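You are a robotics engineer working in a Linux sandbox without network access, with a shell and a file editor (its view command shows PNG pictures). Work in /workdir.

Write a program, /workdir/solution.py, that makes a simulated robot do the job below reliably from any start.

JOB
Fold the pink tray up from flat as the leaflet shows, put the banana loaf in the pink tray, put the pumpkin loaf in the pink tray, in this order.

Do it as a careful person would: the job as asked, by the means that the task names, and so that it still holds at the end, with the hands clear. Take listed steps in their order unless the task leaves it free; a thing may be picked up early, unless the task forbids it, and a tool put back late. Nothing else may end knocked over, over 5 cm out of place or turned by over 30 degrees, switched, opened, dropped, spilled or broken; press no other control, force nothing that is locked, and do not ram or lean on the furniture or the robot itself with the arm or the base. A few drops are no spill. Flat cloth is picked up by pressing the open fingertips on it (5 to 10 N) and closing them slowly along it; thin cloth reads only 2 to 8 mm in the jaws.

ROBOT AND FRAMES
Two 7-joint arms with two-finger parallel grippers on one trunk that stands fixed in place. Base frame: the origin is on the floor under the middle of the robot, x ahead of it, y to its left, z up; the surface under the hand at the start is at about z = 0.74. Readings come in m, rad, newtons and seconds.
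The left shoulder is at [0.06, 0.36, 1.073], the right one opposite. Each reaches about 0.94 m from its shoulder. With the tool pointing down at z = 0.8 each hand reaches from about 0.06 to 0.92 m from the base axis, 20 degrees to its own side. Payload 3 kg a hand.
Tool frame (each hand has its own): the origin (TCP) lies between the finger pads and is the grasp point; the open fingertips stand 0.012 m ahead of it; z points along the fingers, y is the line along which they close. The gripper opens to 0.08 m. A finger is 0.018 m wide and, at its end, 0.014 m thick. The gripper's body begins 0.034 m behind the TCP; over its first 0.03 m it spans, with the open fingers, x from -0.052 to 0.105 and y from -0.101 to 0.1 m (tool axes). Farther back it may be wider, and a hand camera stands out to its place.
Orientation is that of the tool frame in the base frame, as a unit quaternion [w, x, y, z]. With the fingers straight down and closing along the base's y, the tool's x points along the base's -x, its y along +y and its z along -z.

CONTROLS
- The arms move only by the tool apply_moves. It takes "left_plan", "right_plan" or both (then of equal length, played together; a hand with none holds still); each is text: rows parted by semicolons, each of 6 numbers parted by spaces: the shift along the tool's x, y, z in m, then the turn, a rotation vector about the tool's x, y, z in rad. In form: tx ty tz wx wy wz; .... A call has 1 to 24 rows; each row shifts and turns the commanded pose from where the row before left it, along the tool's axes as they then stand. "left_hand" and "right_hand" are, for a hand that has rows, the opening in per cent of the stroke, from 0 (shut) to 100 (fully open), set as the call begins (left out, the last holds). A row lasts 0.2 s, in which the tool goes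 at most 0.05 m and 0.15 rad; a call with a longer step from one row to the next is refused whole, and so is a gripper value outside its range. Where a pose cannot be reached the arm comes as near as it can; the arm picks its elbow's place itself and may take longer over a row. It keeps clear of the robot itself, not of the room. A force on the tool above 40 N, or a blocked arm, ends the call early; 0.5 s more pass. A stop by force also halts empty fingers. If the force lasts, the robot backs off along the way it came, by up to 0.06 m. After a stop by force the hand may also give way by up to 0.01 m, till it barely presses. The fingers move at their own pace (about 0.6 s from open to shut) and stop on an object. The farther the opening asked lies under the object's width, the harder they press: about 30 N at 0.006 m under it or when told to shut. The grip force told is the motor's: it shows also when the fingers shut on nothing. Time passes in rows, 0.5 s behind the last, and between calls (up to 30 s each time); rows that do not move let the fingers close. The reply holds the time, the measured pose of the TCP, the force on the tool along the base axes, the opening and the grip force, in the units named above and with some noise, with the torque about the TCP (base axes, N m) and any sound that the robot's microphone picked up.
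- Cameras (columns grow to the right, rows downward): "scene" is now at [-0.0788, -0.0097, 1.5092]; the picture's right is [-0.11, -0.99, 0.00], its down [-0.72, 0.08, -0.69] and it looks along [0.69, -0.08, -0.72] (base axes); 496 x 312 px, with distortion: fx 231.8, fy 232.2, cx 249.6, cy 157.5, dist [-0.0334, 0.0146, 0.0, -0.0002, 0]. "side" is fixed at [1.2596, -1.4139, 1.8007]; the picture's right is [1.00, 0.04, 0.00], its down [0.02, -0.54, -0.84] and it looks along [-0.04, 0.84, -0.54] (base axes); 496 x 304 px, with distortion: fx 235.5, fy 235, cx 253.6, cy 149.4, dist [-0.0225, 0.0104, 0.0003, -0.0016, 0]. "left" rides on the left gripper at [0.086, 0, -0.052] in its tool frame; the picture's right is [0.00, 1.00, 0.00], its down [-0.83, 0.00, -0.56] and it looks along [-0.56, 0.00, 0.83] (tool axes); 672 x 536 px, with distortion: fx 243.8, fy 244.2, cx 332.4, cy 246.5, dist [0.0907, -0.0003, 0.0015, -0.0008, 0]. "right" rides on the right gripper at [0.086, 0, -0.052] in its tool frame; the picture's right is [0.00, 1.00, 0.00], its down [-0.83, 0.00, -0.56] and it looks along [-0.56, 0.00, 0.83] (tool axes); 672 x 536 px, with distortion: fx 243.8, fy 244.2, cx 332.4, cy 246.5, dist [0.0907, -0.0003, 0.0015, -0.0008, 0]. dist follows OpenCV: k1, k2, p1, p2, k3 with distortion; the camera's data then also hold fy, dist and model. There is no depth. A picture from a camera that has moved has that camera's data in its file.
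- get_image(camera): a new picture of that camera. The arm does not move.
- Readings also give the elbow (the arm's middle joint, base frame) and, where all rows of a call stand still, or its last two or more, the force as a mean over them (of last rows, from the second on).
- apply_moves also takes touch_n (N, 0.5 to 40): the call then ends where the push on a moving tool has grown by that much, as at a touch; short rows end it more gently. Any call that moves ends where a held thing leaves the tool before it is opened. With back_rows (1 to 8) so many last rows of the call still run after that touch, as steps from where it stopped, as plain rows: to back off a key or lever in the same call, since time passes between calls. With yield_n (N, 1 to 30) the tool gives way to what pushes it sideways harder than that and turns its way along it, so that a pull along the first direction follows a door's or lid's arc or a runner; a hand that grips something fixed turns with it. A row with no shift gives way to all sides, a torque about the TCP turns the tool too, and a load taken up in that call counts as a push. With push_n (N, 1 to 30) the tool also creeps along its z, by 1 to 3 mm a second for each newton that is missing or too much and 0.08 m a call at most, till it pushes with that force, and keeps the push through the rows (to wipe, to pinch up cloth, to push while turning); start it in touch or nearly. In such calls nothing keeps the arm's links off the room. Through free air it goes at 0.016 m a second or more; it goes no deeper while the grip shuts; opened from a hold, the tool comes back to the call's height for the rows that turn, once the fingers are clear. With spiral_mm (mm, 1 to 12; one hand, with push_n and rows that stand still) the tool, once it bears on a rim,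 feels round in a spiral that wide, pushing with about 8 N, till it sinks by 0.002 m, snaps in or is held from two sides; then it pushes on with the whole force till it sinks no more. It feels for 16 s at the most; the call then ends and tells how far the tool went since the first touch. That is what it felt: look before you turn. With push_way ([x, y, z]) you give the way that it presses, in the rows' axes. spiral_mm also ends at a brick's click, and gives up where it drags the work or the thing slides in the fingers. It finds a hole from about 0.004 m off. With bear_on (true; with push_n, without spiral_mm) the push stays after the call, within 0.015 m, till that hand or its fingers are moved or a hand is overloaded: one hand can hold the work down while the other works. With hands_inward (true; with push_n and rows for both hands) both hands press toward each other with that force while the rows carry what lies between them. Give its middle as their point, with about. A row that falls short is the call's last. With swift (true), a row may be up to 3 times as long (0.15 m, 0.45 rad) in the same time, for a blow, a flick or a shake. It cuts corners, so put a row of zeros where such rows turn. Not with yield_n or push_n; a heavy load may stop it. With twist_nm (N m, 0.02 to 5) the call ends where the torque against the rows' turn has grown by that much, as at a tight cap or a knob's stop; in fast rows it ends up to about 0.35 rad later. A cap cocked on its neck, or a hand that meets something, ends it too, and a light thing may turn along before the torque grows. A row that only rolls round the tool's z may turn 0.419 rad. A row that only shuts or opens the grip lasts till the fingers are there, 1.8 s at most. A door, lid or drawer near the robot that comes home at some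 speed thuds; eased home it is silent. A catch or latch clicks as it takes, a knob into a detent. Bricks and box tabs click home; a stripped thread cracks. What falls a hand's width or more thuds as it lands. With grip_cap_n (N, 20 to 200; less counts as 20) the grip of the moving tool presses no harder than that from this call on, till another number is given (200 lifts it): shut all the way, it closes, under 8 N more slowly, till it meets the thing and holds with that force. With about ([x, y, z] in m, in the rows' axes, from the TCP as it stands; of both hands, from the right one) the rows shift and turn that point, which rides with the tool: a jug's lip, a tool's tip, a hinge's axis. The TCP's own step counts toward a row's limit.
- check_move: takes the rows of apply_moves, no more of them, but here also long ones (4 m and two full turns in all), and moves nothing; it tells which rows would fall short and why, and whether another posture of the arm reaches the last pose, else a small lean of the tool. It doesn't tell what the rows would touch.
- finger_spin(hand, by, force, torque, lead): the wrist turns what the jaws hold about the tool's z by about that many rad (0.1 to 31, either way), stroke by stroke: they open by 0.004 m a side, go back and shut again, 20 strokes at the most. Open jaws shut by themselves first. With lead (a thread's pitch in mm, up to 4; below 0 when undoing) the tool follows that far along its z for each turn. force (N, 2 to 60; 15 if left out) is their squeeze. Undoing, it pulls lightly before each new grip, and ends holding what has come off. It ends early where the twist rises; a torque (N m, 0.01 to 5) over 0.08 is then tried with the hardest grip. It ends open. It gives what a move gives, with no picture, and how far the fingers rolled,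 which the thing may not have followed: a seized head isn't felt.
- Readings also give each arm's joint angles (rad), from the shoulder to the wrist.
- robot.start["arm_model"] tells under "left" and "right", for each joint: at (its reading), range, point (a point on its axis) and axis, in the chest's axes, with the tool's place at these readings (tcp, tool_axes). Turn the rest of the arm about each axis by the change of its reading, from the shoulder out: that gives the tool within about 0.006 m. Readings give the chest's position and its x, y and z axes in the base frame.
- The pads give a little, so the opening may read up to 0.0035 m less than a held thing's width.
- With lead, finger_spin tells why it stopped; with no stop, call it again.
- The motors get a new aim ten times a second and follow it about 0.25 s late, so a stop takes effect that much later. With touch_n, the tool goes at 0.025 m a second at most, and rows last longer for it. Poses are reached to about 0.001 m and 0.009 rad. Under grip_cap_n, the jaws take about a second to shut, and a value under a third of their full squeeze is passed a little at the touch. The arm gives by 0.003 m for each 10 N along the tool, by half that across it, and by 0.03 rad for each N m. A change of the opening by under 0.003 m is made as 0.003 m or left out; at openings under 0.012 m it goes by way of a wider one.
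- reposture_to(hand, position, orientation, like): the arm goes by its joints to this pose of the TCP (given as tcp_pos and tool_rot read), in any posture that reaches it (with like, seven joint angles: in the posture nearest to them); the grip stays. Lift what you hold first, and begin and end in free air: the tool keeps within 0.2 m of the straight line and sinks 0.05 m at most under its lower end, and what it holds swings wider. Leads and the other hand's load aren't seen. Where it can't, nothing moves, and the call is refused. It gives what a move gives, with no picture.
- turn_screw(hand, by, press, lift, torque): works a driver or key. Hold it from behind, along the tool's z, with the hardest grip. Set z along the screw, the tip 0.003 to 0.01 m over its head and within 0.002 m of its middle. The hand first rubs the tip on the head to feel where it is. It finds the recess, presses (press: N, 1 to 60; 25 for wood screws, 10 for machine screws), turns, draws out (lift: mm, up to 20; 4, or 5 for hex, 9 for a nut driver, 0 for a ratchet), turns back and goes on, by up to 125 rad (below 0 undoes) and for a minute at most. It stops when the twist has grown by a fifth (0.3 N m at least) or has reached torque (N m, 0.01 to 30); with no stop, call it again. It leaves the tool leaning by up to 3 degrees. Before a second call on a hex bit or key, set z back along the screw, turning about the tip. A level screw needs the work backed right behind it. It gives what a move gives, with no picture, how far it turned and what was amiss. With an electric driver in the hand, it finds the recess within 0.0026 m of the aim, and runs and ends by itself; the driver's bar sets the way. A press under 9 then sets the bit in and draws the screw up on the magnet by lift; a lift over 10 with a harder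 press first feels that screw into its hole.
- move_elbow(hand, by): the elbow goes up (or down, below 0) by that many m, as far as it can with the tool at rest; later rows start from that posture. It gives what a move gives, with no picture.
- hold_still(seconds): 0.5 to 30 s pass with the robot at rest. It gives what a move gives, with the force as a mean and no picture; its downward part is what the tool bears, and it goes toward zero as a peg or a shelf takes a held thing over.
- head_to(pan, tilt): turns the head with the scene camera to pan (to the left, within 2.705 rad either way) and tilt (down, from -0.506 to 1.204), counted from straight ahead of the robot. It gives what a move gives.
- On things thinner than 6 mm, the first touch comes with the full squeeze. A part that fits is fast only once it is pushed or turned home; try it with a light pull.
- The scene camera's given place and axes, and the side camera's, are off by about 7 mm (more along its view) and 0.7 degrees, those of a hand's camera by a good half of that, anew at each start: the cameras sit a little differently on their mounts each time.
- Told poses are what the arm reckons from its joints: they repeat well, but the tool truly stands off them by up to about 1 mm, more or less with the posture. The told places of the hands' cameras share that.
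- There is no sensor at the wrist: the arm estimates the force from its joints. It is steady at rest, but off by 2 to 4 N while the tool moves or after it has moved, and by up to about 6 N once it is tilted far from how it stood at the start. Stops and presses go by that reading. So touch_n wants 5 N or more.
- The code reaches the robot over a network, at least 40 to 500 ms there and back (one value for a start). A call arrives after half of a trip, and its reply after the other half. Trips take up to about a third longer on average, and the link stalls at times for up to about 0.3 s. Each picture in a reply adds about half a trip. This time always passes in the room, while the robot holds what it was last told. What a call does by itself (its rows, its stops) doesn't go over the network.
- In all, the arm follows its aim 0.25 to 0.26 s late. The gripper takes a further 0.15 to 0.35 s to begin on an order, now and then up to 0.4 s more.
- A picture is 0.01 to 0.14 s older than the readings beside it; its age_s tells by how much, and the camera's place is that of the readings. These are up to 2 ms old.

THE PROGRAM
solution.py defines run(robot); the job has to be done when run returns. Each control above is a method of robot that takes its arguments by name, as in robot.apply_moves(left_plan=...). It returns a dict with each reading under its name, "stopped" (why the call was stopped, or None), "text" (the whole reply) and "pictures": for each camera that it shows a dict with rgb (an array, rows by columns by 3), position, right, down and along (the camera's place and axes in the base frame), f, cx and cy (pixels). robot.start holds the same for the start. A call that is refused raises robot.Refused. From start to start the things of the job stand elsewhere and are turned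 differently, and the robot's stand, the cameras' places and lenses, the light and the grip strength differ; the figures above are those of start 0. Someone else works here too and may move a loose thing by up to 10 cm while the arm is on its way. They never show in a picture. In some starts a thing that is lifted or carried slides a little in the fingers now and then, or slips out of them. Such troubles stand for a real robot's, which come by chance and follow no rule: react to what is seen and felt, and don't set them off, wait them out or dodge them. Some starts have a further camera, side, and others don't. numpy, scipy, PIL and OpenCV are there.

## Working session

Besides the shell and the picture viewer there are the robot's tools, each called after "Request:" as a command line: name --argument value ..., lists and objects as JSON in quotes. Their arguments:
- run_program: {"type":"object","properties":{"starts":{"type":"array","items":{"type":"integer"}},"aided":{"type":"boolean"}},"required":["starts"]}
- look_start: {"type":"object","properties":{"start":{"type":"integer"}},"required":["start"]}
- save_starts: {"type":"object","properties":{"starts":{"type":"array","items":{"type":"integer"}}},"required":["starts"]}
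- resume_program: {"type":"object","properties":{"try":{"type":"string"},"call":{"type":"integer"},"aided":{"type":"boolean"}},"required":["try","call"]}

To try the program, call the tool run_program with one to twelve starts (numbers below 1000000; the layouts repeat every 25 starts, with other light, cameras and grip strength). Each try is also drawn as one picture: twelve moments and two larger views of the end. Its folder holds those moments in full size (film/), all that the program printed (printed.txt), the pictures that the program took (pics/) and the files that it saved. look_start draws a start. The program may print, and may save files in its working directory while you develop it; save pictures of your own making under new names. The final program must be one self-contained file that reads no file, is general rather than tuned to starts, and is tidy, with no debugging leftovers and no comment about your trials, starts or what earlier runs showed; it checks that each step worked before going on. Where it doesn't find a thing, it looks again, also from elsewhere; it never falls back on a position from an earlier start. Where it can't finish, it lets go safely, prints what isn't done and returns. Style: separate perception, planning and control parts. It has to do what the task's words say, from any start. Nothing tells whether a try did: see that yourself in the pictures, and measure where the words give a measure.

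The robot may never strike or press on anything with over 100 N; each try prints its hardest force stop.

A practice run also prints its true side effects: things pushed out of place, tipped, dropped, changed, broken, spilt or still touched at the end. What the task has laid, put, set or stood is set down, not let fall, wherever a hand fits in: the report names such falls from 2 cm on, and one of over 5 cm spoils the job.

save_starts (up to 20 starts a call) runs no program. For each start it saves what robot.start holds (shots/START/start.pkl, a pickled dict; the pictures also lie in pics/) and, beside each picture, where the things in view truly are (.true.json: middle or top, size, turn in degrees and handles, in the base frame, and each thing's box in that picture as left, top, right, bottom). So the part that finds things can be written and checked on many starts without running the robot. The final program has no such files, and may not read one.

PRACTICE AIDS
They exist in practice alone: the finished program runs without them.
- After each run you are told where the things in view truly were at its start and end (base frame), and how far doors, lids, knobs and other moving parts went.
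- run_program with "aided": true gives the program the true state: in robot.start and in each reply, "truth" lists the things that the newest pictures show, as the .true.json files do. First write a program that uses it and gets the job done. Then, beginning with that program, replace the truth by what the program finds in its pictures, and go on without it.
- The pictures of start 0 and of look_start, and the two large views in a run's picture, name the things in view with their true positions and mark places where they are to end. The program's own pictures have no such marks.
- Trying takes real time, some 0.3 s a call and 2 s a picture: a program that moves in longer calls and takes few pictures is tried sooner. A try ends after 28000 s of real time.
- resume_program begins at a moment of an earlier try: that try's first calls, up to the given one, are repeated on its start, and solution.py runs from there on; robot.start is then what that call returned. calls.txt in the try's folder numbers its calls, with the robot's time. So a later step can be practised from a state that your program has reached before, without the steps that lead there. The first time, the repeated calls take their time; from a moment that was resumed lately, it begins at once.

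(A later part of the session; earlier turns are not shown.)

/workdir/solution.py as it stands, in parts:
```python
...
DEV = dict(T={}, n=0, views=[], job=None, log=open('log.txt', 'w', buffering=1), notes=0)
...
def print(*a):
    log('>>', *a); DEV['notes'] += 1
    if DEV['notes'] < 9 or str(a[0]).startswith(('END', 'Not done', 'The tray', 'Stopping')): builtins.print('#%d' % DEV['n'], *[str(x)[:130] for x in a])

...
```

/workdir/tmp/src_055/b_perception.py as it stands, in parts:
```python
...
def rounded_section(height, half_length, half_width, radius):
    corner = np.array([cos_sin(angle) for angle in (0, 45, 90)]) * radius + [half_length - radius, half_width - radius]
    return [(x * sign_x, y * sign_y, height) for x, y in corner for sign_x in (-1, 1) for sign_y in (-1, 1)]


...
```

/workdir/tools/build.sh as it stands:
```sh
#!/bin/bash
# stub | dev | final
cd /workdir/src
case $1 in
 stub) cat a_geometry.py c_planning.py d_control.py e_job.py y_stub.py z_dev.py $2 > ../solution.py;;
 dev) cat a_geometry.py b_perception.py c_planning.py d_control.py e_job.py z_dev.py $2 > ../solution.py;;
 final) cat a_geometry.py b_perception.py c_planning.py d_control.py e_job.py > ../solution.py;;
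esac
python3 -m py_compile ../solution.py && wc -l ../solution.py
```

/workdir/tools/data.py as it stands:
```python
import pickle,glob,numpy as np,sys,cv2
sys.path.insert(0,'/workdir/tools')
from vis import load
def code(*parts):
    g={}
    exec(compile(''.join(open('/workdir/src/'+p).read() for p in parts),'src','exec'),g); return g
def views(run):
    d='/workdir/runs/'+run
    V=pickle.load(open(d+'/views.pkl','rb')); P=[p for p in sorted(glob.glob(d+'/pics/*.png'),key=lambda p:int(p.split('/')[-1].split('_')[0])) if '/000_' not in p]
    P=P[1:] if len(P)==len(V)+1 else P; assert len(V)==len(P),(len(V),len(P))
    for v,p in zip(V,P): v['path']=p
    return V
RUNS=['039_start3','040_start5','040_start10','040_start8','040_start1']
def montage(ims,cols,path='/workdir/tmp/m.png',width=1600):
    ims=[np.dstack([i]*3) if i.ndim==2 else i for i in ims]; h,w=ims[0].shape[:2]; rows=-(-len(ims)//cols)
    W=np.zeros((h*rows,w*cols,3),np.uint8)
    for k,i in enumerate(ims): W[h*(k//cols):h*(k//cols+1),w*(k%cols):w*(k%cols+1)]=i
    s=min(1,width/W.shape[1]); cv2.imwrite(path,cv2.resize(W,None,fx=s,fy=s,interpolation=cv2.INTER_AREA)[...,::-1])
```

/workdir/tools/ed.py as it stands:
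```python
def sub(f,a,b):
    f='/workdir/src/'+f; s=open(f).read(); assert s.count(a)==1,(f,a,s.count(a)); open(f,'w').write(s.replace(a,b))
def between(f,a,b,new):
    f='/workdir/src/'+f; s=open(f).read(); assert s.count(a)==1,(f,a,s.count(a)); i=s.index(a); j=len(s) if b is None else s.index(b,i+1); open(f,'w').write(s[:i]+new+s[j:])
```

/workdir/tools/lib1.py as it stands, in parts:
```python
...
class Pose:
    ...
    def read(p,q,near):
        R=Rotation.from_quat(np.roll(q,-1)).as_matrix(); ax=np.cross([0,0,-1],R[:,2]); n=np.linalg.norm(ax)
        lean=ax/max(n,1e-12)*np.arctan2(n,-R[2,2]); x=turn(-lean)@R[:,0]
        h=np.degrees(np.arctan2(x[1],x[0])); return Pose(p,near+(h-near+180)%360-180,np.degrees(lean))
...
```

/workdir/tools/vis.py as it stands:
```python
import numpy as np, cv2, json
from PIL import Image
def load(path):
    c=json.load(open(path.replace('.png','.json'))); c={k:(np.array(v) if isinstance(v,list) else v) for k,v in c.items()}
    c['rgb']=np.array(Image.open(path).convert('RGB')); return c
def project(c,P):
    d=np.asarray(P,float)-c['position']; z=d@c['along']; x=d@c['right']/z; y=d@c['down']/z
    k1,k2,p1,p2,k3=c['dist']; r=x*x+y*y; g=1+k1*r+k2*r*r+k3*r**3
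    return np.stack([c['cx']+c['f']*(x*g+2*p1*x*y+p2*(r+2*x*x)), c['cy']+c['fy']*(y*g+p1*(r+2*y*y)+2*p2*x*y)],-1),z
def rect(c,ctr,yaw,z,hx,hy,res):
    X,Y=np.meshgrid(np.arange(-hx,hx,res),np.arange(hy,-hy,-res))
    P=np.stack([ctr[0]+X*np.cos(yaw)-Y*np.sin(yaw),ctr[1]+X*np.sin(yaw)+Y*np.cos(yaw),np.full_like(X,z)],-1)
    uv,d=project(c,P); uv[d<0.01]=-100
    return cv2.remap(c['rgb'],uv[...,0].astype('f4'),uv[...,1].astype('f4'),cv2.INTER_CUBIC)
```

```bash
cd /workdir && tools/build.sh final && cp solution.py tmp/final_057.py && python3 - <<'E'
import ast,re,collections
s=open('solution.py').read(); t=ast.parse(s)
names=collections.Counter(re.findall(r'[A-Za-z_]\w*',s))
defs=[n.name for n in ast.walk(t) if isinstance(n,(ast.FunctionDef,ast.ClassDef))]+[x.id for n in t.body if isinstance(n,ast.Assign) for x in ast.walk(n.targets[0]) if isinstance(x,ast.Name)]+[a.asname or a.name for n in t.body if isinstance(n,(ast.Import,ast.ImportFrom)) for a in n.names]
print('unused:',[d for d in defs if names[d]<2])
print('long:',[(i+1,len(l)) for i,l in enumerate(s.split('\n')) if len(l)>120])
print('suspect:',re.findall(r'.*(?:truth|open\(|pickle|DEV|TODO|start \d|debug).*',s))
E
sed -n '/def look_in_hand/,/def lying/p;/def load_tray/,/def deliver/p' solution.py
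```

```text
1580 ../solution.py
unused: ['run']
long: [(491, 121)]
suspect: []
    def look_in_hand(self):
        """Returns the right camera's view and how far the held loaf has slid, as (along, up)."""
        self.arms.follow("right", [self.arms.aim["right"]], still=2)
        view, planned = self.eyes.view("right"), loaf_in_grip(self.arms.measured("right"), self.depth)
        for loaf in self.lying():
            view.ignore(loaf)
        hanging = None if self.held in self.dropped else track_loaf(view, planned, IN_THE_JAWS, SQUEEZED_SHAPE)
        if hanging is not None:
            return view, (planned.frame.from_base(hanging.frame.origin)[0], hanging.base - planned.base)
        if regains_loaf(self.arms):
            return view, (0.0, -MOST_SAG)
        self.dropped.setdefault(self.held, self.loaves[self.held])
        self.held = None
        raise Setback("the loaf is not in the fingers")

    def lying(self):
    def load_tray(self):
        while True:
            if self.held is None:
                self.take_stock()
            waiting = [name for name in LOAVES if name not in self.loaded]
            if not waiting:
                return
            side, outside = front_flap(self.tray), [self.loaves[name] for name in waiting]
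            frame = self.tray.facing(side)
            if self.held is not None:
                self.attempt("setting the %s loaf down" % self.held, 8, self.deliver)
            elif outside[0].pitch:
                self.attempt("laying the %s loaf flat" % waiting[0], 5, self.lay_flat, waiting[0])
            elif not suits_loading(frame, self.edge, outside) and self.tries["moving the tray"] < 4:
                self.attempt("moving the tray", 4, self.place_tray, side, loading_place(self.edge, outside))
            elif self.loaded and room_beside(frame, self.contents()[0])[1] < 0.013:
                self.attempt("making room", 4, nudge_loaf, self.arms, frame, self.contents()[0])
            else:
                self.berth = side, free_berth(frame, self.contents())
                name = "picking the %s loaf up" % waiting[0]
                self.attempt(name, 8, self.fetch, waiting[0], self.tries[name])

    def take_stock(self):
        self.look_for_loaves(LOAVES)
        self.look_at_tray("right", 0.18)
        self.loaded = [name for name in LOAVES if lies_in_tray(self.loaves[name], self.tray)]

    def take(self, name, depth=0.0):
        """Comes down on a loaf in stages, checking at each that it still lies there, and lifts it a little."""
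        arms = self.arms
        arms.travel("right", loaf_grip(self.loaves[name], 0.1), LOAF_OPEN, still=2)
        if not self.loaves[name].pitch:
            self.make_out_loaves(self.eyes.view("right"))
        arms.follow("right", [loaf_grip(self.loaves[name], 0.1)])
        arms.feel_along("right", [loaf_grip(self.loaves[name], 0.036)], force=7)
        loaf = self.loaves[name]
        if name not in self.dropped:        # a fallen loaf may lie on any side, which misleads from close by
            arms.follow("right", [arms.aim["right"]], still=2)
            loaf = track_loaf(self.eyes.view("right"), loaf, ANYWHERE)
            if loaf is None:
                raise Setback("the loaf has moved")
            self.loaves[name] = loaf
        arms.feel_along("right", [loaf_grip(loaf, 0.032), loaf_grip(loaf, -depth)], force=7)
        self.held, self.depth = name, depth
        close_on_loaf(arms, LOAF_HOLDS)
        with suppress(Slip):
            arms.shift("right", UP * 0.014, step=0.004)

    def fetch(self, name, earlier_tries):
        """Takes a loaf and makes sure of the hold; each new try grips deeper."""
        self.take(name, min(0.006 * earlier_tries, 0.012))
        _, (_, sag) = self.look_in_hand()
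        if sag < -MOST_SAG or not feels_loaf(self.arms):
            self.put_back(sag)
            raise Setback("the loaf is not held well")

    def lay_flat(self, name):
        """Takes a propped loaf back to where it lay; it swings level in the light grip as it is set down."""
        self.take(name)
        self.loaves[name] = self.dropped[name]
        self.put_back()

    def deliver(self):
```

```bash
cd /workdir && python3 - <<'E'
import sys; sys.path.insert(0,'/workdir/tools')
from ed import *
between('b_perception.py','LOAF_SHAPE = np.concatenate','SQUEEZED_SHAPE','''LOAF_SHAPE = np.concatenate([rounded_section(0, 0.049, 0.021, 0),
                             rounded_section(0.033, 0.0545, 0.026, 0),
                             rounded_section(0.0415, 0.0485, 0.0217, 0.015),
                             rounded_section(0.046, 0.04, 0.012, 0.006)])
''')
E
tools/build.sh final && cp solution.py tmp/final_057.py && awk 'length>120' solution.py | wc -l
```

```text
1582 ../solution.py
0
```

Request:
run_program --starts '[13,14,15,16,17,18]'

```text
start 13: the program ran to its end; ended at 877 s after 609 calls; force stops 0; side effects: none; picture: runs/057_start13/film.png
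truly, at the start (base frame, m): pink tray middle [0.676, 0.189, 0.741], turned -114.0 degrees; banana loaf middle [0.611, -0.093, 0.771], turned -176.0 degrees; pink tray inside top [0.68, 0.187, 0.743], turned -114.0 degrees; pumpkin loaf middle [0.618, -0.185, 0.771], turned -176.0 degrees; loaf board middle [0.615, -0.139, 0.744], turned -176.0 degrees; pink tray right inner wall middle [0.608, 0.034, 0.741], turned to 0.0 degrees (shut 90.0, open 0.0); pink tray front wall middle [0.579, 0.231, 0.741], turned to 0.0 degrees (shut 90.0, open 0.0); pink tray right wall top middle [0.619, 0.061, 0.741], turned to 0.0 degrees (shut 90.0, open 0.0); pink tray right front ear middle [0.534, 0.125, 0.741], turned to 0.0 degrees (shut 90.0, open 0.0); pink tray right back ear middle [0.725, 0.041, 0.741], turned to 0.0 degrees (shut 90.0, open 0.0); pink tray right outer wall middle [0.631, 0.088, 0.741], turned to 0.0 degrees (shut 90.0, open 0.0); pink tray left front ear middle [0.627, 0.336, 0.741], turned to 0.0 degrees (shut 90.0, open 0.0); pink tray left outer wall middle [0.72, 0.289, 0.741], turned to 0.0 degrees (shut 90.0, open 0.0); pink tray left wall top middle [0.732, 0.317, 0.741], turned to 0.0 degrees (shut 90.0, open 0.0); pink tray left inner wall middle [0.744, 0.343, 0.741], turned to 0.0 degrees (shut 90.0, open 0.0); pink tray back wall middle [0.773, 0.146, 0.741], turned to 0.0 degrees (shut 90.0, open 0.0)
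truly, at the end (base frame, m): pink tray middle [0.621, 0.075, 0.741], turned -180.0 degrees; banana loaf middle [0.618, 0.122, 0.766], turned 180.0 degrees; pink tray inside top [0.621, 0.071, 0.743], turned -180.0 degrees; pumpkin loaf middle [0.617, 0.051, 0.766], turned 180.0 degrees; loaf board middle [0.615, -0.139, 0.744], turned -176.0 degrees; pink tray back wall middle [0.621, -0.005, 0.768], turned to 89.4 degrees (shut 90.0, open 0.0); pink tray right back ear middle [0.541, 0.031, 0.767], turned to 89.6 degrees (shut 90.0, open 0.0); pink tray right wall top middle [0.54, 0.074, 0.795], turned to 90.0 degrees (shut 90.0, open 0.0); pink tray right outer wall middle [0.537, 0.074, 0.768], turned to 89.5 degrees (shut 90.0, open 0.0); pink tray right inner wall middle [0.544, 0.074, 0.768], turned to 89.2 degrees (shut 90.0, open 0.0); pink tray left back ear middle [0.701, 0.031, 0.767], turned to 89.6 degrees (shut 90.0, open 0.0)
truly, parts that move: pink tray right inner wall turns from 90 (shut) to 0 (open) degrees: 0 at the start, 0 to 107.5 on the way, 89.2 at the end; pink tray front wall turns from 90 (shut) to 0 (open) degrees: 0 at the start, 0 to 142.3 on the way, 89.4 at the end; pink tray right wall top turns from 90 (shut) to 0 (open) degrees: 0 at the start, -0.2 to 99.6 on the way, 90 at the end; pink tray right front ear turns from 90 (shut) to 0 (open) degrees: 0 at the start, -12.2 to 162.2 on the way, 89.6 at the end; pink tray right back ear turns from 90 (shut) to 0 (open) degrees: 0 at the start, -10.1 to 161 on the way, 89.6 at the end; pink tray right outer wall turns from 90 (shut) to 0 (open) degrees: 0 at the start, -1.5 to 90.5 on the way, 89.5 at the end; pink tray left front ear turns from 90 (shut) to 0 (open) degrees: 0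 at the start, -12.2 to 160.5 on the way, 89.6 at the end; pink tray left outer wall turns from 90 (shut) to 0 (open) degrees: 0 at the start, -0.7 to 90.5 on the way, 89.5 at the end
The tray is folded and both loaves lie in it.

start 14: the program ran to its end; ended at 758 s after 605 calls; force stops 0; side effects: none; picture: runs/057_start14/film.png
truly, at the start (base frame, m): pink tray middle [0.664, 0.129, 0.741], turned 118.0 degrees; banana loaf middle [0.613, -0.201, 0.771], turned 157.0 degrees; pink tray inside top [0.66, 0.127, 0.743], turned 118.0 degrees; pumpkin loaf middle [0.577, -0.285, 0.771], turned 157.0 degrees; loaf board middle [0.595, -0.243, 0.744], turned 157.0 degrees; pink tray left back ear middle [0.625, -0.022, 0.741], turned to 0.0 degrees (shut 90.0, open 0.0); pink tray right back ear middle [0.518, 0.183, 0.741], turned to 0.0 degrees (shut 90.0, open 0.0); pink tray right inner wall middle [0.585, 0.279, 0.741], turned to 0.0 degrees (shut 90.0, open 0.0); pink tray right wall top middle [0.599, 0.253, 0.741], turned to 0.0 degrees (shut 90.0, open 0.0); pink tray left inner wall middle [0.743, -0.021, 0.741], turned to 0.0 degrees (shut 90.0, open 0.0); pink tray right outer wall middle [0.613, 0.226, 0.741], turned to 0.0 degrees (shut 90.0, open 0.0); pink tray left wall top middle [0.729, 0.005, 0.741], turned to 0.0 degrees (shut 90.0, open 0.0); pink tray back wall middle [0.57, 0.08, 0.741], turned to -0.0 degrees (shut 90.0, open 0.0); pink tray left outer wall middle [0.715, 0.032, 0.741], turned to 0.0 degrees (shut 90.0, open 0.0); pink tray right front ear middle [0.702, 0.28, 0.741], turned to 0.0 degrees (shut 90.0, open 0.0); pink tray front wall middle [0.757, 0.178, 0.741], turned to 0.0 degrees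 (shut 90.0, open 0.0)
truly, at the end (base frame, m): pink tray middle [0.622, 0.0, 0.741], turned 0.0 degrees; banana loaf middle [0.616, 0.048, 0.766], turned 179.0 degrees; pink tray inside top [0.622, 0.004, 0.743], turned 0.0 degrees; pumpkin loaf middle [0.619, -0.022, 0.766], turned -179.0 degrees; loaf board middle [0.595, -0.243, 0.744], turned 157.0 degrees; pink tray left front ear middle [0.542, -0.044, 0.767], turned to 89.6 degrees (shut 90.0, open 0.0); pink tray front wall middle [0.622, -0.08, 0.768], turned to 89.4 degrees (shut 90.0, open 0.0); pink tray left wall top middle [0.541, 0.0, 0.795], turned to 90.1 degrees (shut 90.0, open 0.0); pink tray left outer wall middle [0.538, 0.0, 0.768], turned to 89.5 degrees (shut 90.0, open 0.0); pink tray left inner wall middle [0.545, 0.0, 0.768], turned to 89.1 degrees (shut 90.0, open 0.0); pink tray left back ear middle [0.542, 0.043, 0.767], turned to 89.6 degrees (shut 90.0, open 0.0); pink tray right front ear middle [0.702, -0.044, 0.767], turned to 89.6 degrees (shut 90.0, open 0.0); pink tray right wall top middle [0.702, 0.0, 0.795], turned to 89.6 degrees (shut 90.0, open 0.0); pink tray right inner wall middle [0.698, 0.0, 0.768], turned to 89.6 degrees (shut 90.0, open 0.0); pink tray right outer wall middle [0.705, 0.0, 0.768], turned to 89.5 degrees (shut 90.0, open 0.0); pink tray back wall middle [0.622, 0.079, 0.768], turned to 89.4 degrees (shut 90.0, open 0.0)
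truly, parts that move: pink tray left back ear turns from 90 (shut) to 0 (open) degrees: 0 at the start, -11.6 to 162.1 on the way, 89.6 at the end; pink tray right back ear turns from 90 (shut) to 0 (open) degrees: 0 at the start, -11.6 to 160.1 on the way, 89.6 at the end; pink tray right inner wall turns from 90 (shut) to 0 (open) degrees: 0 at the start, 0 to 110.8 on the way, 89.6 at the end; pink tray right wall top turns from 90 (shut) to 0 (open) degrees: 0 at the start, -0.1 to 99.2 on the way, 89.6 at the end; pink tray left inner wall turns from 90 (shut) to 0 (open) degrees: 0 at the start, 0 to 109 on the way, 89.1 at the end; pink tray right outer wall turns from 90 (shut) to 0 (open) degrees: 0 at the start, -1.2 to 90.5 on the way, 89.5 at the end; pink tray left wall top turns from 90 (shut) to 0 (open) degrees: 0 at the start, -0.1 to 99.5 on the way, 90.1 at the end; pink tray back wall turns from 90 (shut) to 0 (open) degrees: -0 at the start, -0 to 142 on the way, 89.4 at the end
The tray is folded and both loaves lie in it.

start 15: the program ran to its end; ended at 922 s after 609 calls; force stops 0; side effects: none; picture: runs/057_start15/film.png
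truly, at the start (base frame, m): pink tray middle [0.73, 0.081, 0.741], turned 86.0 degrees; banana loaf middle [0.718, -0.227, 0.771], turned -164.0 degrees; pink tray inside top [0.726, 0.081, 0.743], turned 86.0 degrees; pumpkin loaf middle [0.743, -0.316, 0.771], turned -164.0 degrees; pink tray right back ear middle [0.633, 0.203, 0.741], turned to 0.0 degrees (shut 90.0, open 0.0); pink tray right outer wall middle [0.737, 0.191, 0.741], turned to 0.0 degrees (shut 90.0, open 0.0); pink tray right wall top middle [0.739, 0.221, 0.741], turned to 0.0 degrees (shut 90.0, open 0.0); pink tray back wall middle [0.625, 0.088, 0.741], turned to -0.0 degrees (shut 90.0, open 0.0); pink tray right inner wall middle [0.74, 0.25, 0.741], turned to 0.0 degrees (shut 90.0, open 0.0); pink tray right front ear middle [0.841, 0.19, 0.741], turned to 0.0 degrees (shut 90.0, open 0.0); pink tray left back ear middle [0.619, -0.028, 0.741], turned to 0.0 degrees (shut 90.0, open 0.0); pink tray front wall middle [0.835, 0.075, 0.741], turned to 0.0 degrees (shut 90.0, open 0.0); pink tray left outer wall middle [0.723, -0.029, 0.741], turned to 0.0 degrees (shut 90.0, open 0.0); pink tray left wall top middle [0.721, -0.059, 0.741], turned to 0.0 degrees (shut 90.0, open 0.0); loaf board middle [0.73, -0.271, 0.744], turned -164.0 degrees; pink tray left inner wall middle [0.72, -0.088, 0.741], turned to 0.0 degrees (shut 90.0, open 0.0)
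truly, at the end (base frame, m): pink tray middle [0.67, -0.001, 0.741], turned 180.0 degrees; banana loaf middle [0.669, 0.047, 0.766], turned 179.0 degrees; pink tray inside top [0.67, -0.005, 0.743], turned 180.0 degrees; pumpkin loaf middle [0.668, -0.023, 0.766], turned 179.0 degrees; pink tray right back ear middle [0.59, -0.044, 0.767], turned to 89.6 degrees (shut 90.0, open 0.0); pink tray back wall middle [0.67, -0.08, 0.768], turned to 89.4 degrees (shut 90.0, open 0.0); loaf board middle [0.73, -0.271, 0.744], turned -164.0 degrees; pink tray right wall top middle [0.59, 0.0, 0.795], turned to 89.1 degrees (shut 90.0, open 0.0); pink tray right outer wall middle [0.587, 0.0, 0.768], turned to 89.5 degrees (shut 90.0, open 0.0); pink tray right inner wall middle [0.594, -0.001, 0.769], turned to 90.2 degrees (shut 90.0, open 0.0); pink tray right front ear middle [0.591, 0.043, 0.767], turned to 89.6 degrees (shut 90.0, open 0.0); pink tray left back ear middle [0.75, -0.045, 0.767], turned to 89.6 degrees (shut 90.0, open 0.0); pink tray left wall top middle [0.751, -0.001, 0.795], turned to 88.1 degrees (shut 90.0, open 0.0)
truly, parts that move: pink tray right back ear turns from 90 (shut) to 0 (open) degrees: 0 at the start, -8.3 to 161.3 on the way, 89.6 at the end; pink tray right outer wall turns from 90 (shut) to 0 (open) degrees: 0 at the start, -1.9 to 90.5 on the way, 89.5 at the end; pink tray right wall top turns from 90 (shut) to 0 (open) degrees: 0 at the start, -0.2 to 99.7 on the way, 89.1 at the end; pink tray back wall turns from 90 (shut) to 0 (open) degrees: -0 at the start, -0 to 140.4 on the way, 89.4 at the end; pink tray right inner wall turns from 90 (shut) to 0 (open) degrees: 0 at the start, 0 to 106.5 on the way, 90.2 at the end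; pink tray right front ear turns from 90 (shut) to 0 (open) degrees: 0 at the start, -8.7 to 162 on the way, 89.6 at the end; pink tray left back ear turns from 90 (shut) to 0 (open) degrees: 0 at the start, -8.3 to 161.7 on the way, 89.6 at the end; pink tray front wall turns from 90 (shut) to 0 (open) degrees: 0 at the start, 0 to 140.6 on the way, 89.4 at the end
The tray is folded and both loaves lie in it.

start 16: the program ran to its end; ended at 749 s after 608 calls; force stops 0; side effects: none; picture: runs/057_start16/film.png
truly, at the start (base frame, m): pink tray middle [0.697, 0.18, 0.741], turned -97.0 degrees; banana loaf middle [0.632, -0.141, 0.771], turned -107.0 degrees; pink tray inside top [0.701, 0.18, 0.743], turned -97.0 degrees; pumpkin loaf middle [0.72, -0.167, 0.771], turned -107.0 degrees; pink tray front wall middle [0.592, 0.193, 0.741], turned to 0.0 degrees (shut 90.0, open 0.0); pink tray left front ear middle [0.607, 0.308, 0.741], turned to 0.0 degrees (shut 90.0, open 0.0); pink tray right front ear middle [0.579, 0.078, 0.741], turned to 0.0 degrees (shut 90.0, open 0.0); loaf board middle [0.676, -0.154, 0.744], turned -107.0 degrees; pink tray left outer wall middle [0.71, 0.29, 0.741], turned to 0.0 degrees (shut 90.0, open 0.0); pink tray right outer wall middle [0.683, 0.071, 0.741], turned to 0.0 degrees (shut 90.0, open 0.0); pink tray left wall top middle [0.714, 0.319, 0.741], turned to 0.0 degrees (shut 90.0, open 0.0); pink tray right wall top middle [0.68, 0.042, 0.741], turned to 0.0 degrees (shut 90.0, open 0.0); pink tray left inner wall middle [0.717, 0.348, 0.741], turned to 0.0 degrees (shut 90.0, open 0.0); pink tray right inner wall middle [0.676, 0.012, 0.741], turned to 0.0 degrees (shut 90.0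, open 0.0); pink tray back wall middle [0.802, 0.168, 0.741], turned to -0.0 degrees (shut 90.0, open 0.0); pink tray left back ear middle [0.814, 0.282, 0.741], turned to 0.0 degrees (shut 90.0, open 0.0)
truly, at the end (base frame, m): pink tray middle [0.622, 0.075, 0.741], turned -180.0 degrees; banana loaf middle [0.62, 0.123, 0.766], turned 180.0 degrees; pink tray inside top [0.622, 0.071, 0.743], turned -180.0 degrees; pumpkin loaf middle [0.617, 0.053, 0.766], turned -180.0 degrees; loaf board middle [0.676, -0.154, 0.744], turned -107.0 degrees; pink tray back wall middle [0.622, -0.005, 0.768], turned to 89.4 degrees (shut 90.0, open 0.0); pink tray right back ear middle [0.542, 0.03, 0.767], turned to 89.6 degrees (shut 90.0, open 0.0); pink tray right wall top middle [0.541, 0.074, 0.795], turned to 89.6 degrees (shut 90.0, open 0.0); pink tray right outer wall middle [0.538, 0.074, 0.768], turned to 89.5 degrees (shut 90.0, open 0.0); pink tray right inner wall middle [0.545, 0.074, 0.768], turned to 89.7 degrees (shut 90.0, open 0.0); pink tray left back ear middle [0.702, 0.031, 0.767], turned to 89.6 degrees (shut 90.0, open 0.0)
truly, parts that move: pink tray front wall turns from 90 (shut) to 0 (open) degrees: 0 at the start, 0 to 140.9 on the way, 89.4 at the end; pink tray left front ear turns from 90 (shut) to 0 (open) degrees: 0 at the start, -9.3 to 162 on the way, 89.6 at the end; pink tray right front ear turns from 90 (shut) to 0 (open) degrees: 0 at the start, -9.3 to 160 on the way, 89.6 at the end; pink tray left outer wall turns from 90 (shut) to 0 (open) degrees: 0 at the start, -0.3 to 90.5 on the way, 89.5 at the end; pink tray right outer wall turns from 90 (shut) to 0 (open) degrees: 0 at the start, -1.5 to 90.5 on the way, 89.5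 at the end; pink tray left wall top turns from 90 (shut) to 0 (open) degrees: 0 at the start, -0.3 to 99.3 on the way, 89.2 at the end; pink tray right wall top turns from 90 (shut) to 0 (open) degrees: 0 at the start, -0.1 to 99.7 on the way, 89.6 at the end; pink tray left inner wall turns from 90 (shut) to 0 (open) degrees: 0 at the start, -0.1 to 109 on the way, 90 at the end
The tray is folded and both loaves lie in it.

start 17: the program ran to its end; ended at 724 s after 606 calls; force stops 0; side effects: none; picture: runs/057_start17/film.png
truly, at the start (base frame, m): pink tray middle [0.707, 0.21, 0.741], turned -80.0 degrees; banana loaf middle [0.772, -0.185, 0.771], turned 80.0 degrees; pink tray inside top [0.711, 0.211, 0.743], turned -80.0 degrees; pumpkin loaf middle [0.682, -0.17, 0.771], turned 80.0 degrees; pink tray front wall middle [0.603, 0.191, 0.741], turned to 0.0 degrees (shut 90.0, open 0.0); pink tray left front ear middle [0.584, 0.305, 0.741], turned to 0.0 degrees (shut 90.0, open 0.0); pink tray left outer wall middle [0.688, 0.318, 0.741], turned to 0.0 degrees (shut 90.0, open 0.0); pink tray left wall top middle [0.682, 0.348, 0.741], turned to 0.0 degrees (shut 90.0, open 0.0); pink tray left inner wall middle [0.677, 0.377, 0.741], turned to 0.0 degrees (shut 90.0, open 0.0); pink tray right front ear middle [0.625, 0.078, 0.741], turned to 0.0 degrees (shut 90.0, open 0.0); pink tray right outer wall middle [0.726, 0.102, 0.741], turned to 0.0 degrees (shut 90.0, open 0.0); loaf board middle [0.727, -0.178, 0.744], turned 80.0 degrees; pink tray back wall middle [0.811, 0.229, 0.741], turned to -0.0 degrees (shut 90.0, open 0.0); pink tray right wall top middle [0.732, 0.072, 0.741], turned to 0.0 degrees (shut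 90.0, open 0.0); pink tray left back ear middle [0.789, 0.342, 0.741], turned to 0.0 degrees (shut 90.0, open 0.0); pink tray right inner wall middle [0.737, 0.043, 0.741], turned to 0.0 degrees (shut 90.0, open 0.0)
truly, at the end (base frame, m): pink tray middle [0.671, 0.041, 0.741], turned -180.0 degrees; banana loaf middle [0.668, 0.09, 0.766], turned 1.0 degrees; pink tray inside top [0.671, 0.037, 0.743], turned -180.0 degrees; pumpkin loaf middle [0.668, 0.02, 0.766], turned 1.0 degrees; loaf board middle [0.727, -0.178, 0.744], turned 80.0 degrees; pink tray right back ear middle [0.591, -0.003, 0.767], turned to 89.6 degrees (shut 90.0, open 0.0); pink tray back wall middle [0.671, -0.038, 0.768], turned to 89.4 degrees (shut 90.0, open 0.0); pink tray right wall top middle [0.591, 0.041, 0.795], turned to 88.6 degrees (shut 90.0, open 0.0); pink tray right outer wall middle [0.587, 0.041, 0.768], turned to 89.5 degrees (shut 90.0, open 0.0); pink tray right inner wall middle [0.594, 0.041, 0.769], turned to 90.6 degrees (shut 90.0, open 0.0); pink tray right front ear middle [0.591, 0.084, 0.767], turned to 89.6 degrees (shut 90.0, open 0.0)
truly, parts that move: pink tray front wall turns from 90 (shut) to 0 (open) degrees: 0 at the start, 0 to 141.1 on the way, 89.4 at the end; pink tray left front ear turns from 90 (shut) to 0 (open) degrees: 0 at the start, -9.8 to 159.5 on the way, 89.6 at the end; pink tray left outer wall turns from 90 (shut) to 0 (open) degrees: 0 at the start, -0.3 to 90.5 on the way, 89.5 at the end; pink tray left wall top turns from 90 (shut) to 0 (open) degrees: 0 at the start, -0.1 to 99.1 on the way, 88.2 at the end; pink tray left inner wall turns from 90 (shut) to 0 (open) degrees: 0 at the start, 0 to 109.2 on the way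, 91 at the end; pink tray right front ear turns from 90 (shut) to 0 (open) degrees: 0 at the start, -9.8 to 160.7 on the way, 89.6 at the end; pink tray right outer wall turns from 90 (shut) to 0 (open) degrees: 0 at the start, -2.1 to 90.5 on the way, 89.5 at the end; pink tray back wall turns from 90 (shut) to 0 (open) degrees: -0 at the start, -0 to 140.8 on the way, 89.4 at the end
The tray is folded and both loaves lie in it.

start 18: the program ran to its end; ended at 958 s after 610 calls; force stops 0; side effects: none; picture: runs/057_start18/film.png
truly, at the start (base frame, m): pink tray middle [0.715, 0.179, 0.741], turned 84.0 degrees; banana loaf middle [0.612, -0.219, 0.771], turned -71.0 degrees; pink tray inside top [0.711, 0.18, 0.743], turned 84.0 degrees; pumpkin loaf middle [0.699, -0.189, 0.771], turned -71.0 degrees; pink tray back wall middle [0.609, 0.191, 0.741], turned to -0.0 degrees (shut 90.0, open 0.0); pink tray right back ear middle [0.623, 0.305, 0.741], turned to 0.0 degrees (shut 90.0, open 0.0); pink tray left back ear middle [0.598, 0.076, 0.741], turned to 0.0 degrees (shut 90.0, open 0.0); loaf board middle [0.656, -0.204, 0.744], turned -71.0 degrees; pink tray right outer wall middle [0.726, 0.289, 0.741], turned to 0.0 degrees (shut 90.0, open 0.0); pink tray right wall top middle [0.729, 0.318, 0.741], turned to 0.0 degrees (shut 90.0, open 0.0); pink tray left outer wall middle [0.703, 0.07, 0.741], turned to 0.0 degrees (shut 90.0, open 0.0); pink tray right inner wall middle [0.733, 0.348, 0.741], turned to 0.0 degrees (shut 90.0, open 0.0); pink tray left wall top middle [0.7, 0.04, 0.741], turned to 0.0 degrees (shut 90.0, open 0.0); pink tray left inner wall middle [0.696, 0.011, 0.741], turned to 0.0 degrees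 (shut 90.0, open 0.0); pink tray front wall middle [0.82, 0.168, 0.741], turned to 0.0 degrees (shut 90.0, open 0.0); pink tray right front ear middle [0.831, 0.283, 0.741], turned to 0.0 degrees (shut 90.0, open 0.0)
truly, at the end (base frame, m): pink tray middle [0.621, 0.001, 0.741], turned 0.0 degrees; banana loaf middle [0.615, 0.048, 0.766], turned -180.0 degrees; pink tray inside top [0.621, 0.005, 0.743], turned 0.0 degrees; pumpkin loaf middle [0.619, -0.022, 0.766], turned -180.0 degrees; loaf board middle [0.656, -0.204, 0.744], turned -71.0 degrees; pink tray left front ear middle [0.541, -0.043, 0.767], turned to 89.6 degrees (shut 90.0, open 0.0); pink tray front wall middle [0.621, -0.078, 0.768], turned to 89.4 degrees (shut 90.0, open 0.0); pink tray left wall top middle [0.541, 0.001, 0.795], turned to 90.0 degrees (shut 90.0, open 0.0); pink tray left outer wall middle [0.538, 0.001, 0.768], turned to 89.5 degrees (shut 90.0, open 0.0); pink tray left inner wall middle [0.545, 0.001, 0.768], turned to 89.2 degrees (shut 90.0, open 0.0); pink tray left back ear middle [0.541, 0.045, 0.767], turned to 89.6 degrees (shut 90.0, open 0.0); pink tray right front ear middle [0.701, -0.043, 0.767], turned to 89.6 degrees (shut 90.0, open 0.0); pink tray right wall top middle [0.701, 0.001, 0.795], turned to 88.1 degrees (shut 90.0, open 0.0); pink tray right inner wall middle [0.698, 0.001, 0.769], turned to 91.1 degrees (shut 90.0, open 0.0); pink tray right outer wall middle [0.705, 0.001, 0.768], turned to 89.5 degrees (shut 90.0, open 0.0); pink tray back wall middle [0.621, 0.08, 0.768], turned to 89.4 degrees (shut 90.0, open 0.0)
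truly, parts that move: pink tray back wall turns from 90 (shut) to 0 (open) degrees: -0 at the start, -0 to 140.3 on the way, 89.4 at the end; pink tray right back ear turns from 90 (shut) to 0 (open) degrees: 0 at the start, -7.9 to 162.1 on the way, 89.6 at the end; pink tray left back ear turns from 90 (shut) to 0 (open) degrees: 0 at the start, -7.9 to 161.2 on the way, 89.6 at the end; pink tray right outer wall turns from 90 (shut) to 0 (open) degrees: 0 at the start, -1.4 to 90.5 on the way, 89.5 at the end; pink tray right wall top turns from 90 (shut) to 0 (open) degrees: 0 at the start, -0.1 to 99.3 on the way, 88.1 at the end; pink tray left outer wall turns from 90 (shut) to 0 (open) degrees: 0 at the start, -1.5 to 90.5 on the way, 89.5 at the end; pink tray right inner wall turns from 90 (shut) to 0 (open) degrees: 0 at the start, 0 to 109.3 on the way, 91.1 at the end; pink tray left wall top turns from 90 (shut) to 0 (open) degrees: 0 at the start, -0.2 to 99.9 on the way, 90 at the end
The tray is folded and both loaves lie in it.
```

```bash
cd /workdir; cat > tools/ends.py <<'E'
import sys,glob,cv2,numpy as np
sys.path.insert(0,'/workdir/tools')
from data import montage
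ims=[]
for r in sys.argv[1:]:
    p=sorted(glob.glob('/workdir/runs/%s/pics/*right.png'%r),key=lambda p:int(p.split('/')[-1].split('_')[0]))[-1]
    i=cv2.imread(p)[:300,130:550,::-1].copy(); cv2.putText(i,r,(5,20),0,0.6,(255,255,255),2); ims.append(i)
montage(ims,3,width=1260)
E
python3 tools/ends.py 057_start1{3,4,5,6,7,8}; cmp solution.py tmp/final_057.py && echo same
```

```text
same
```

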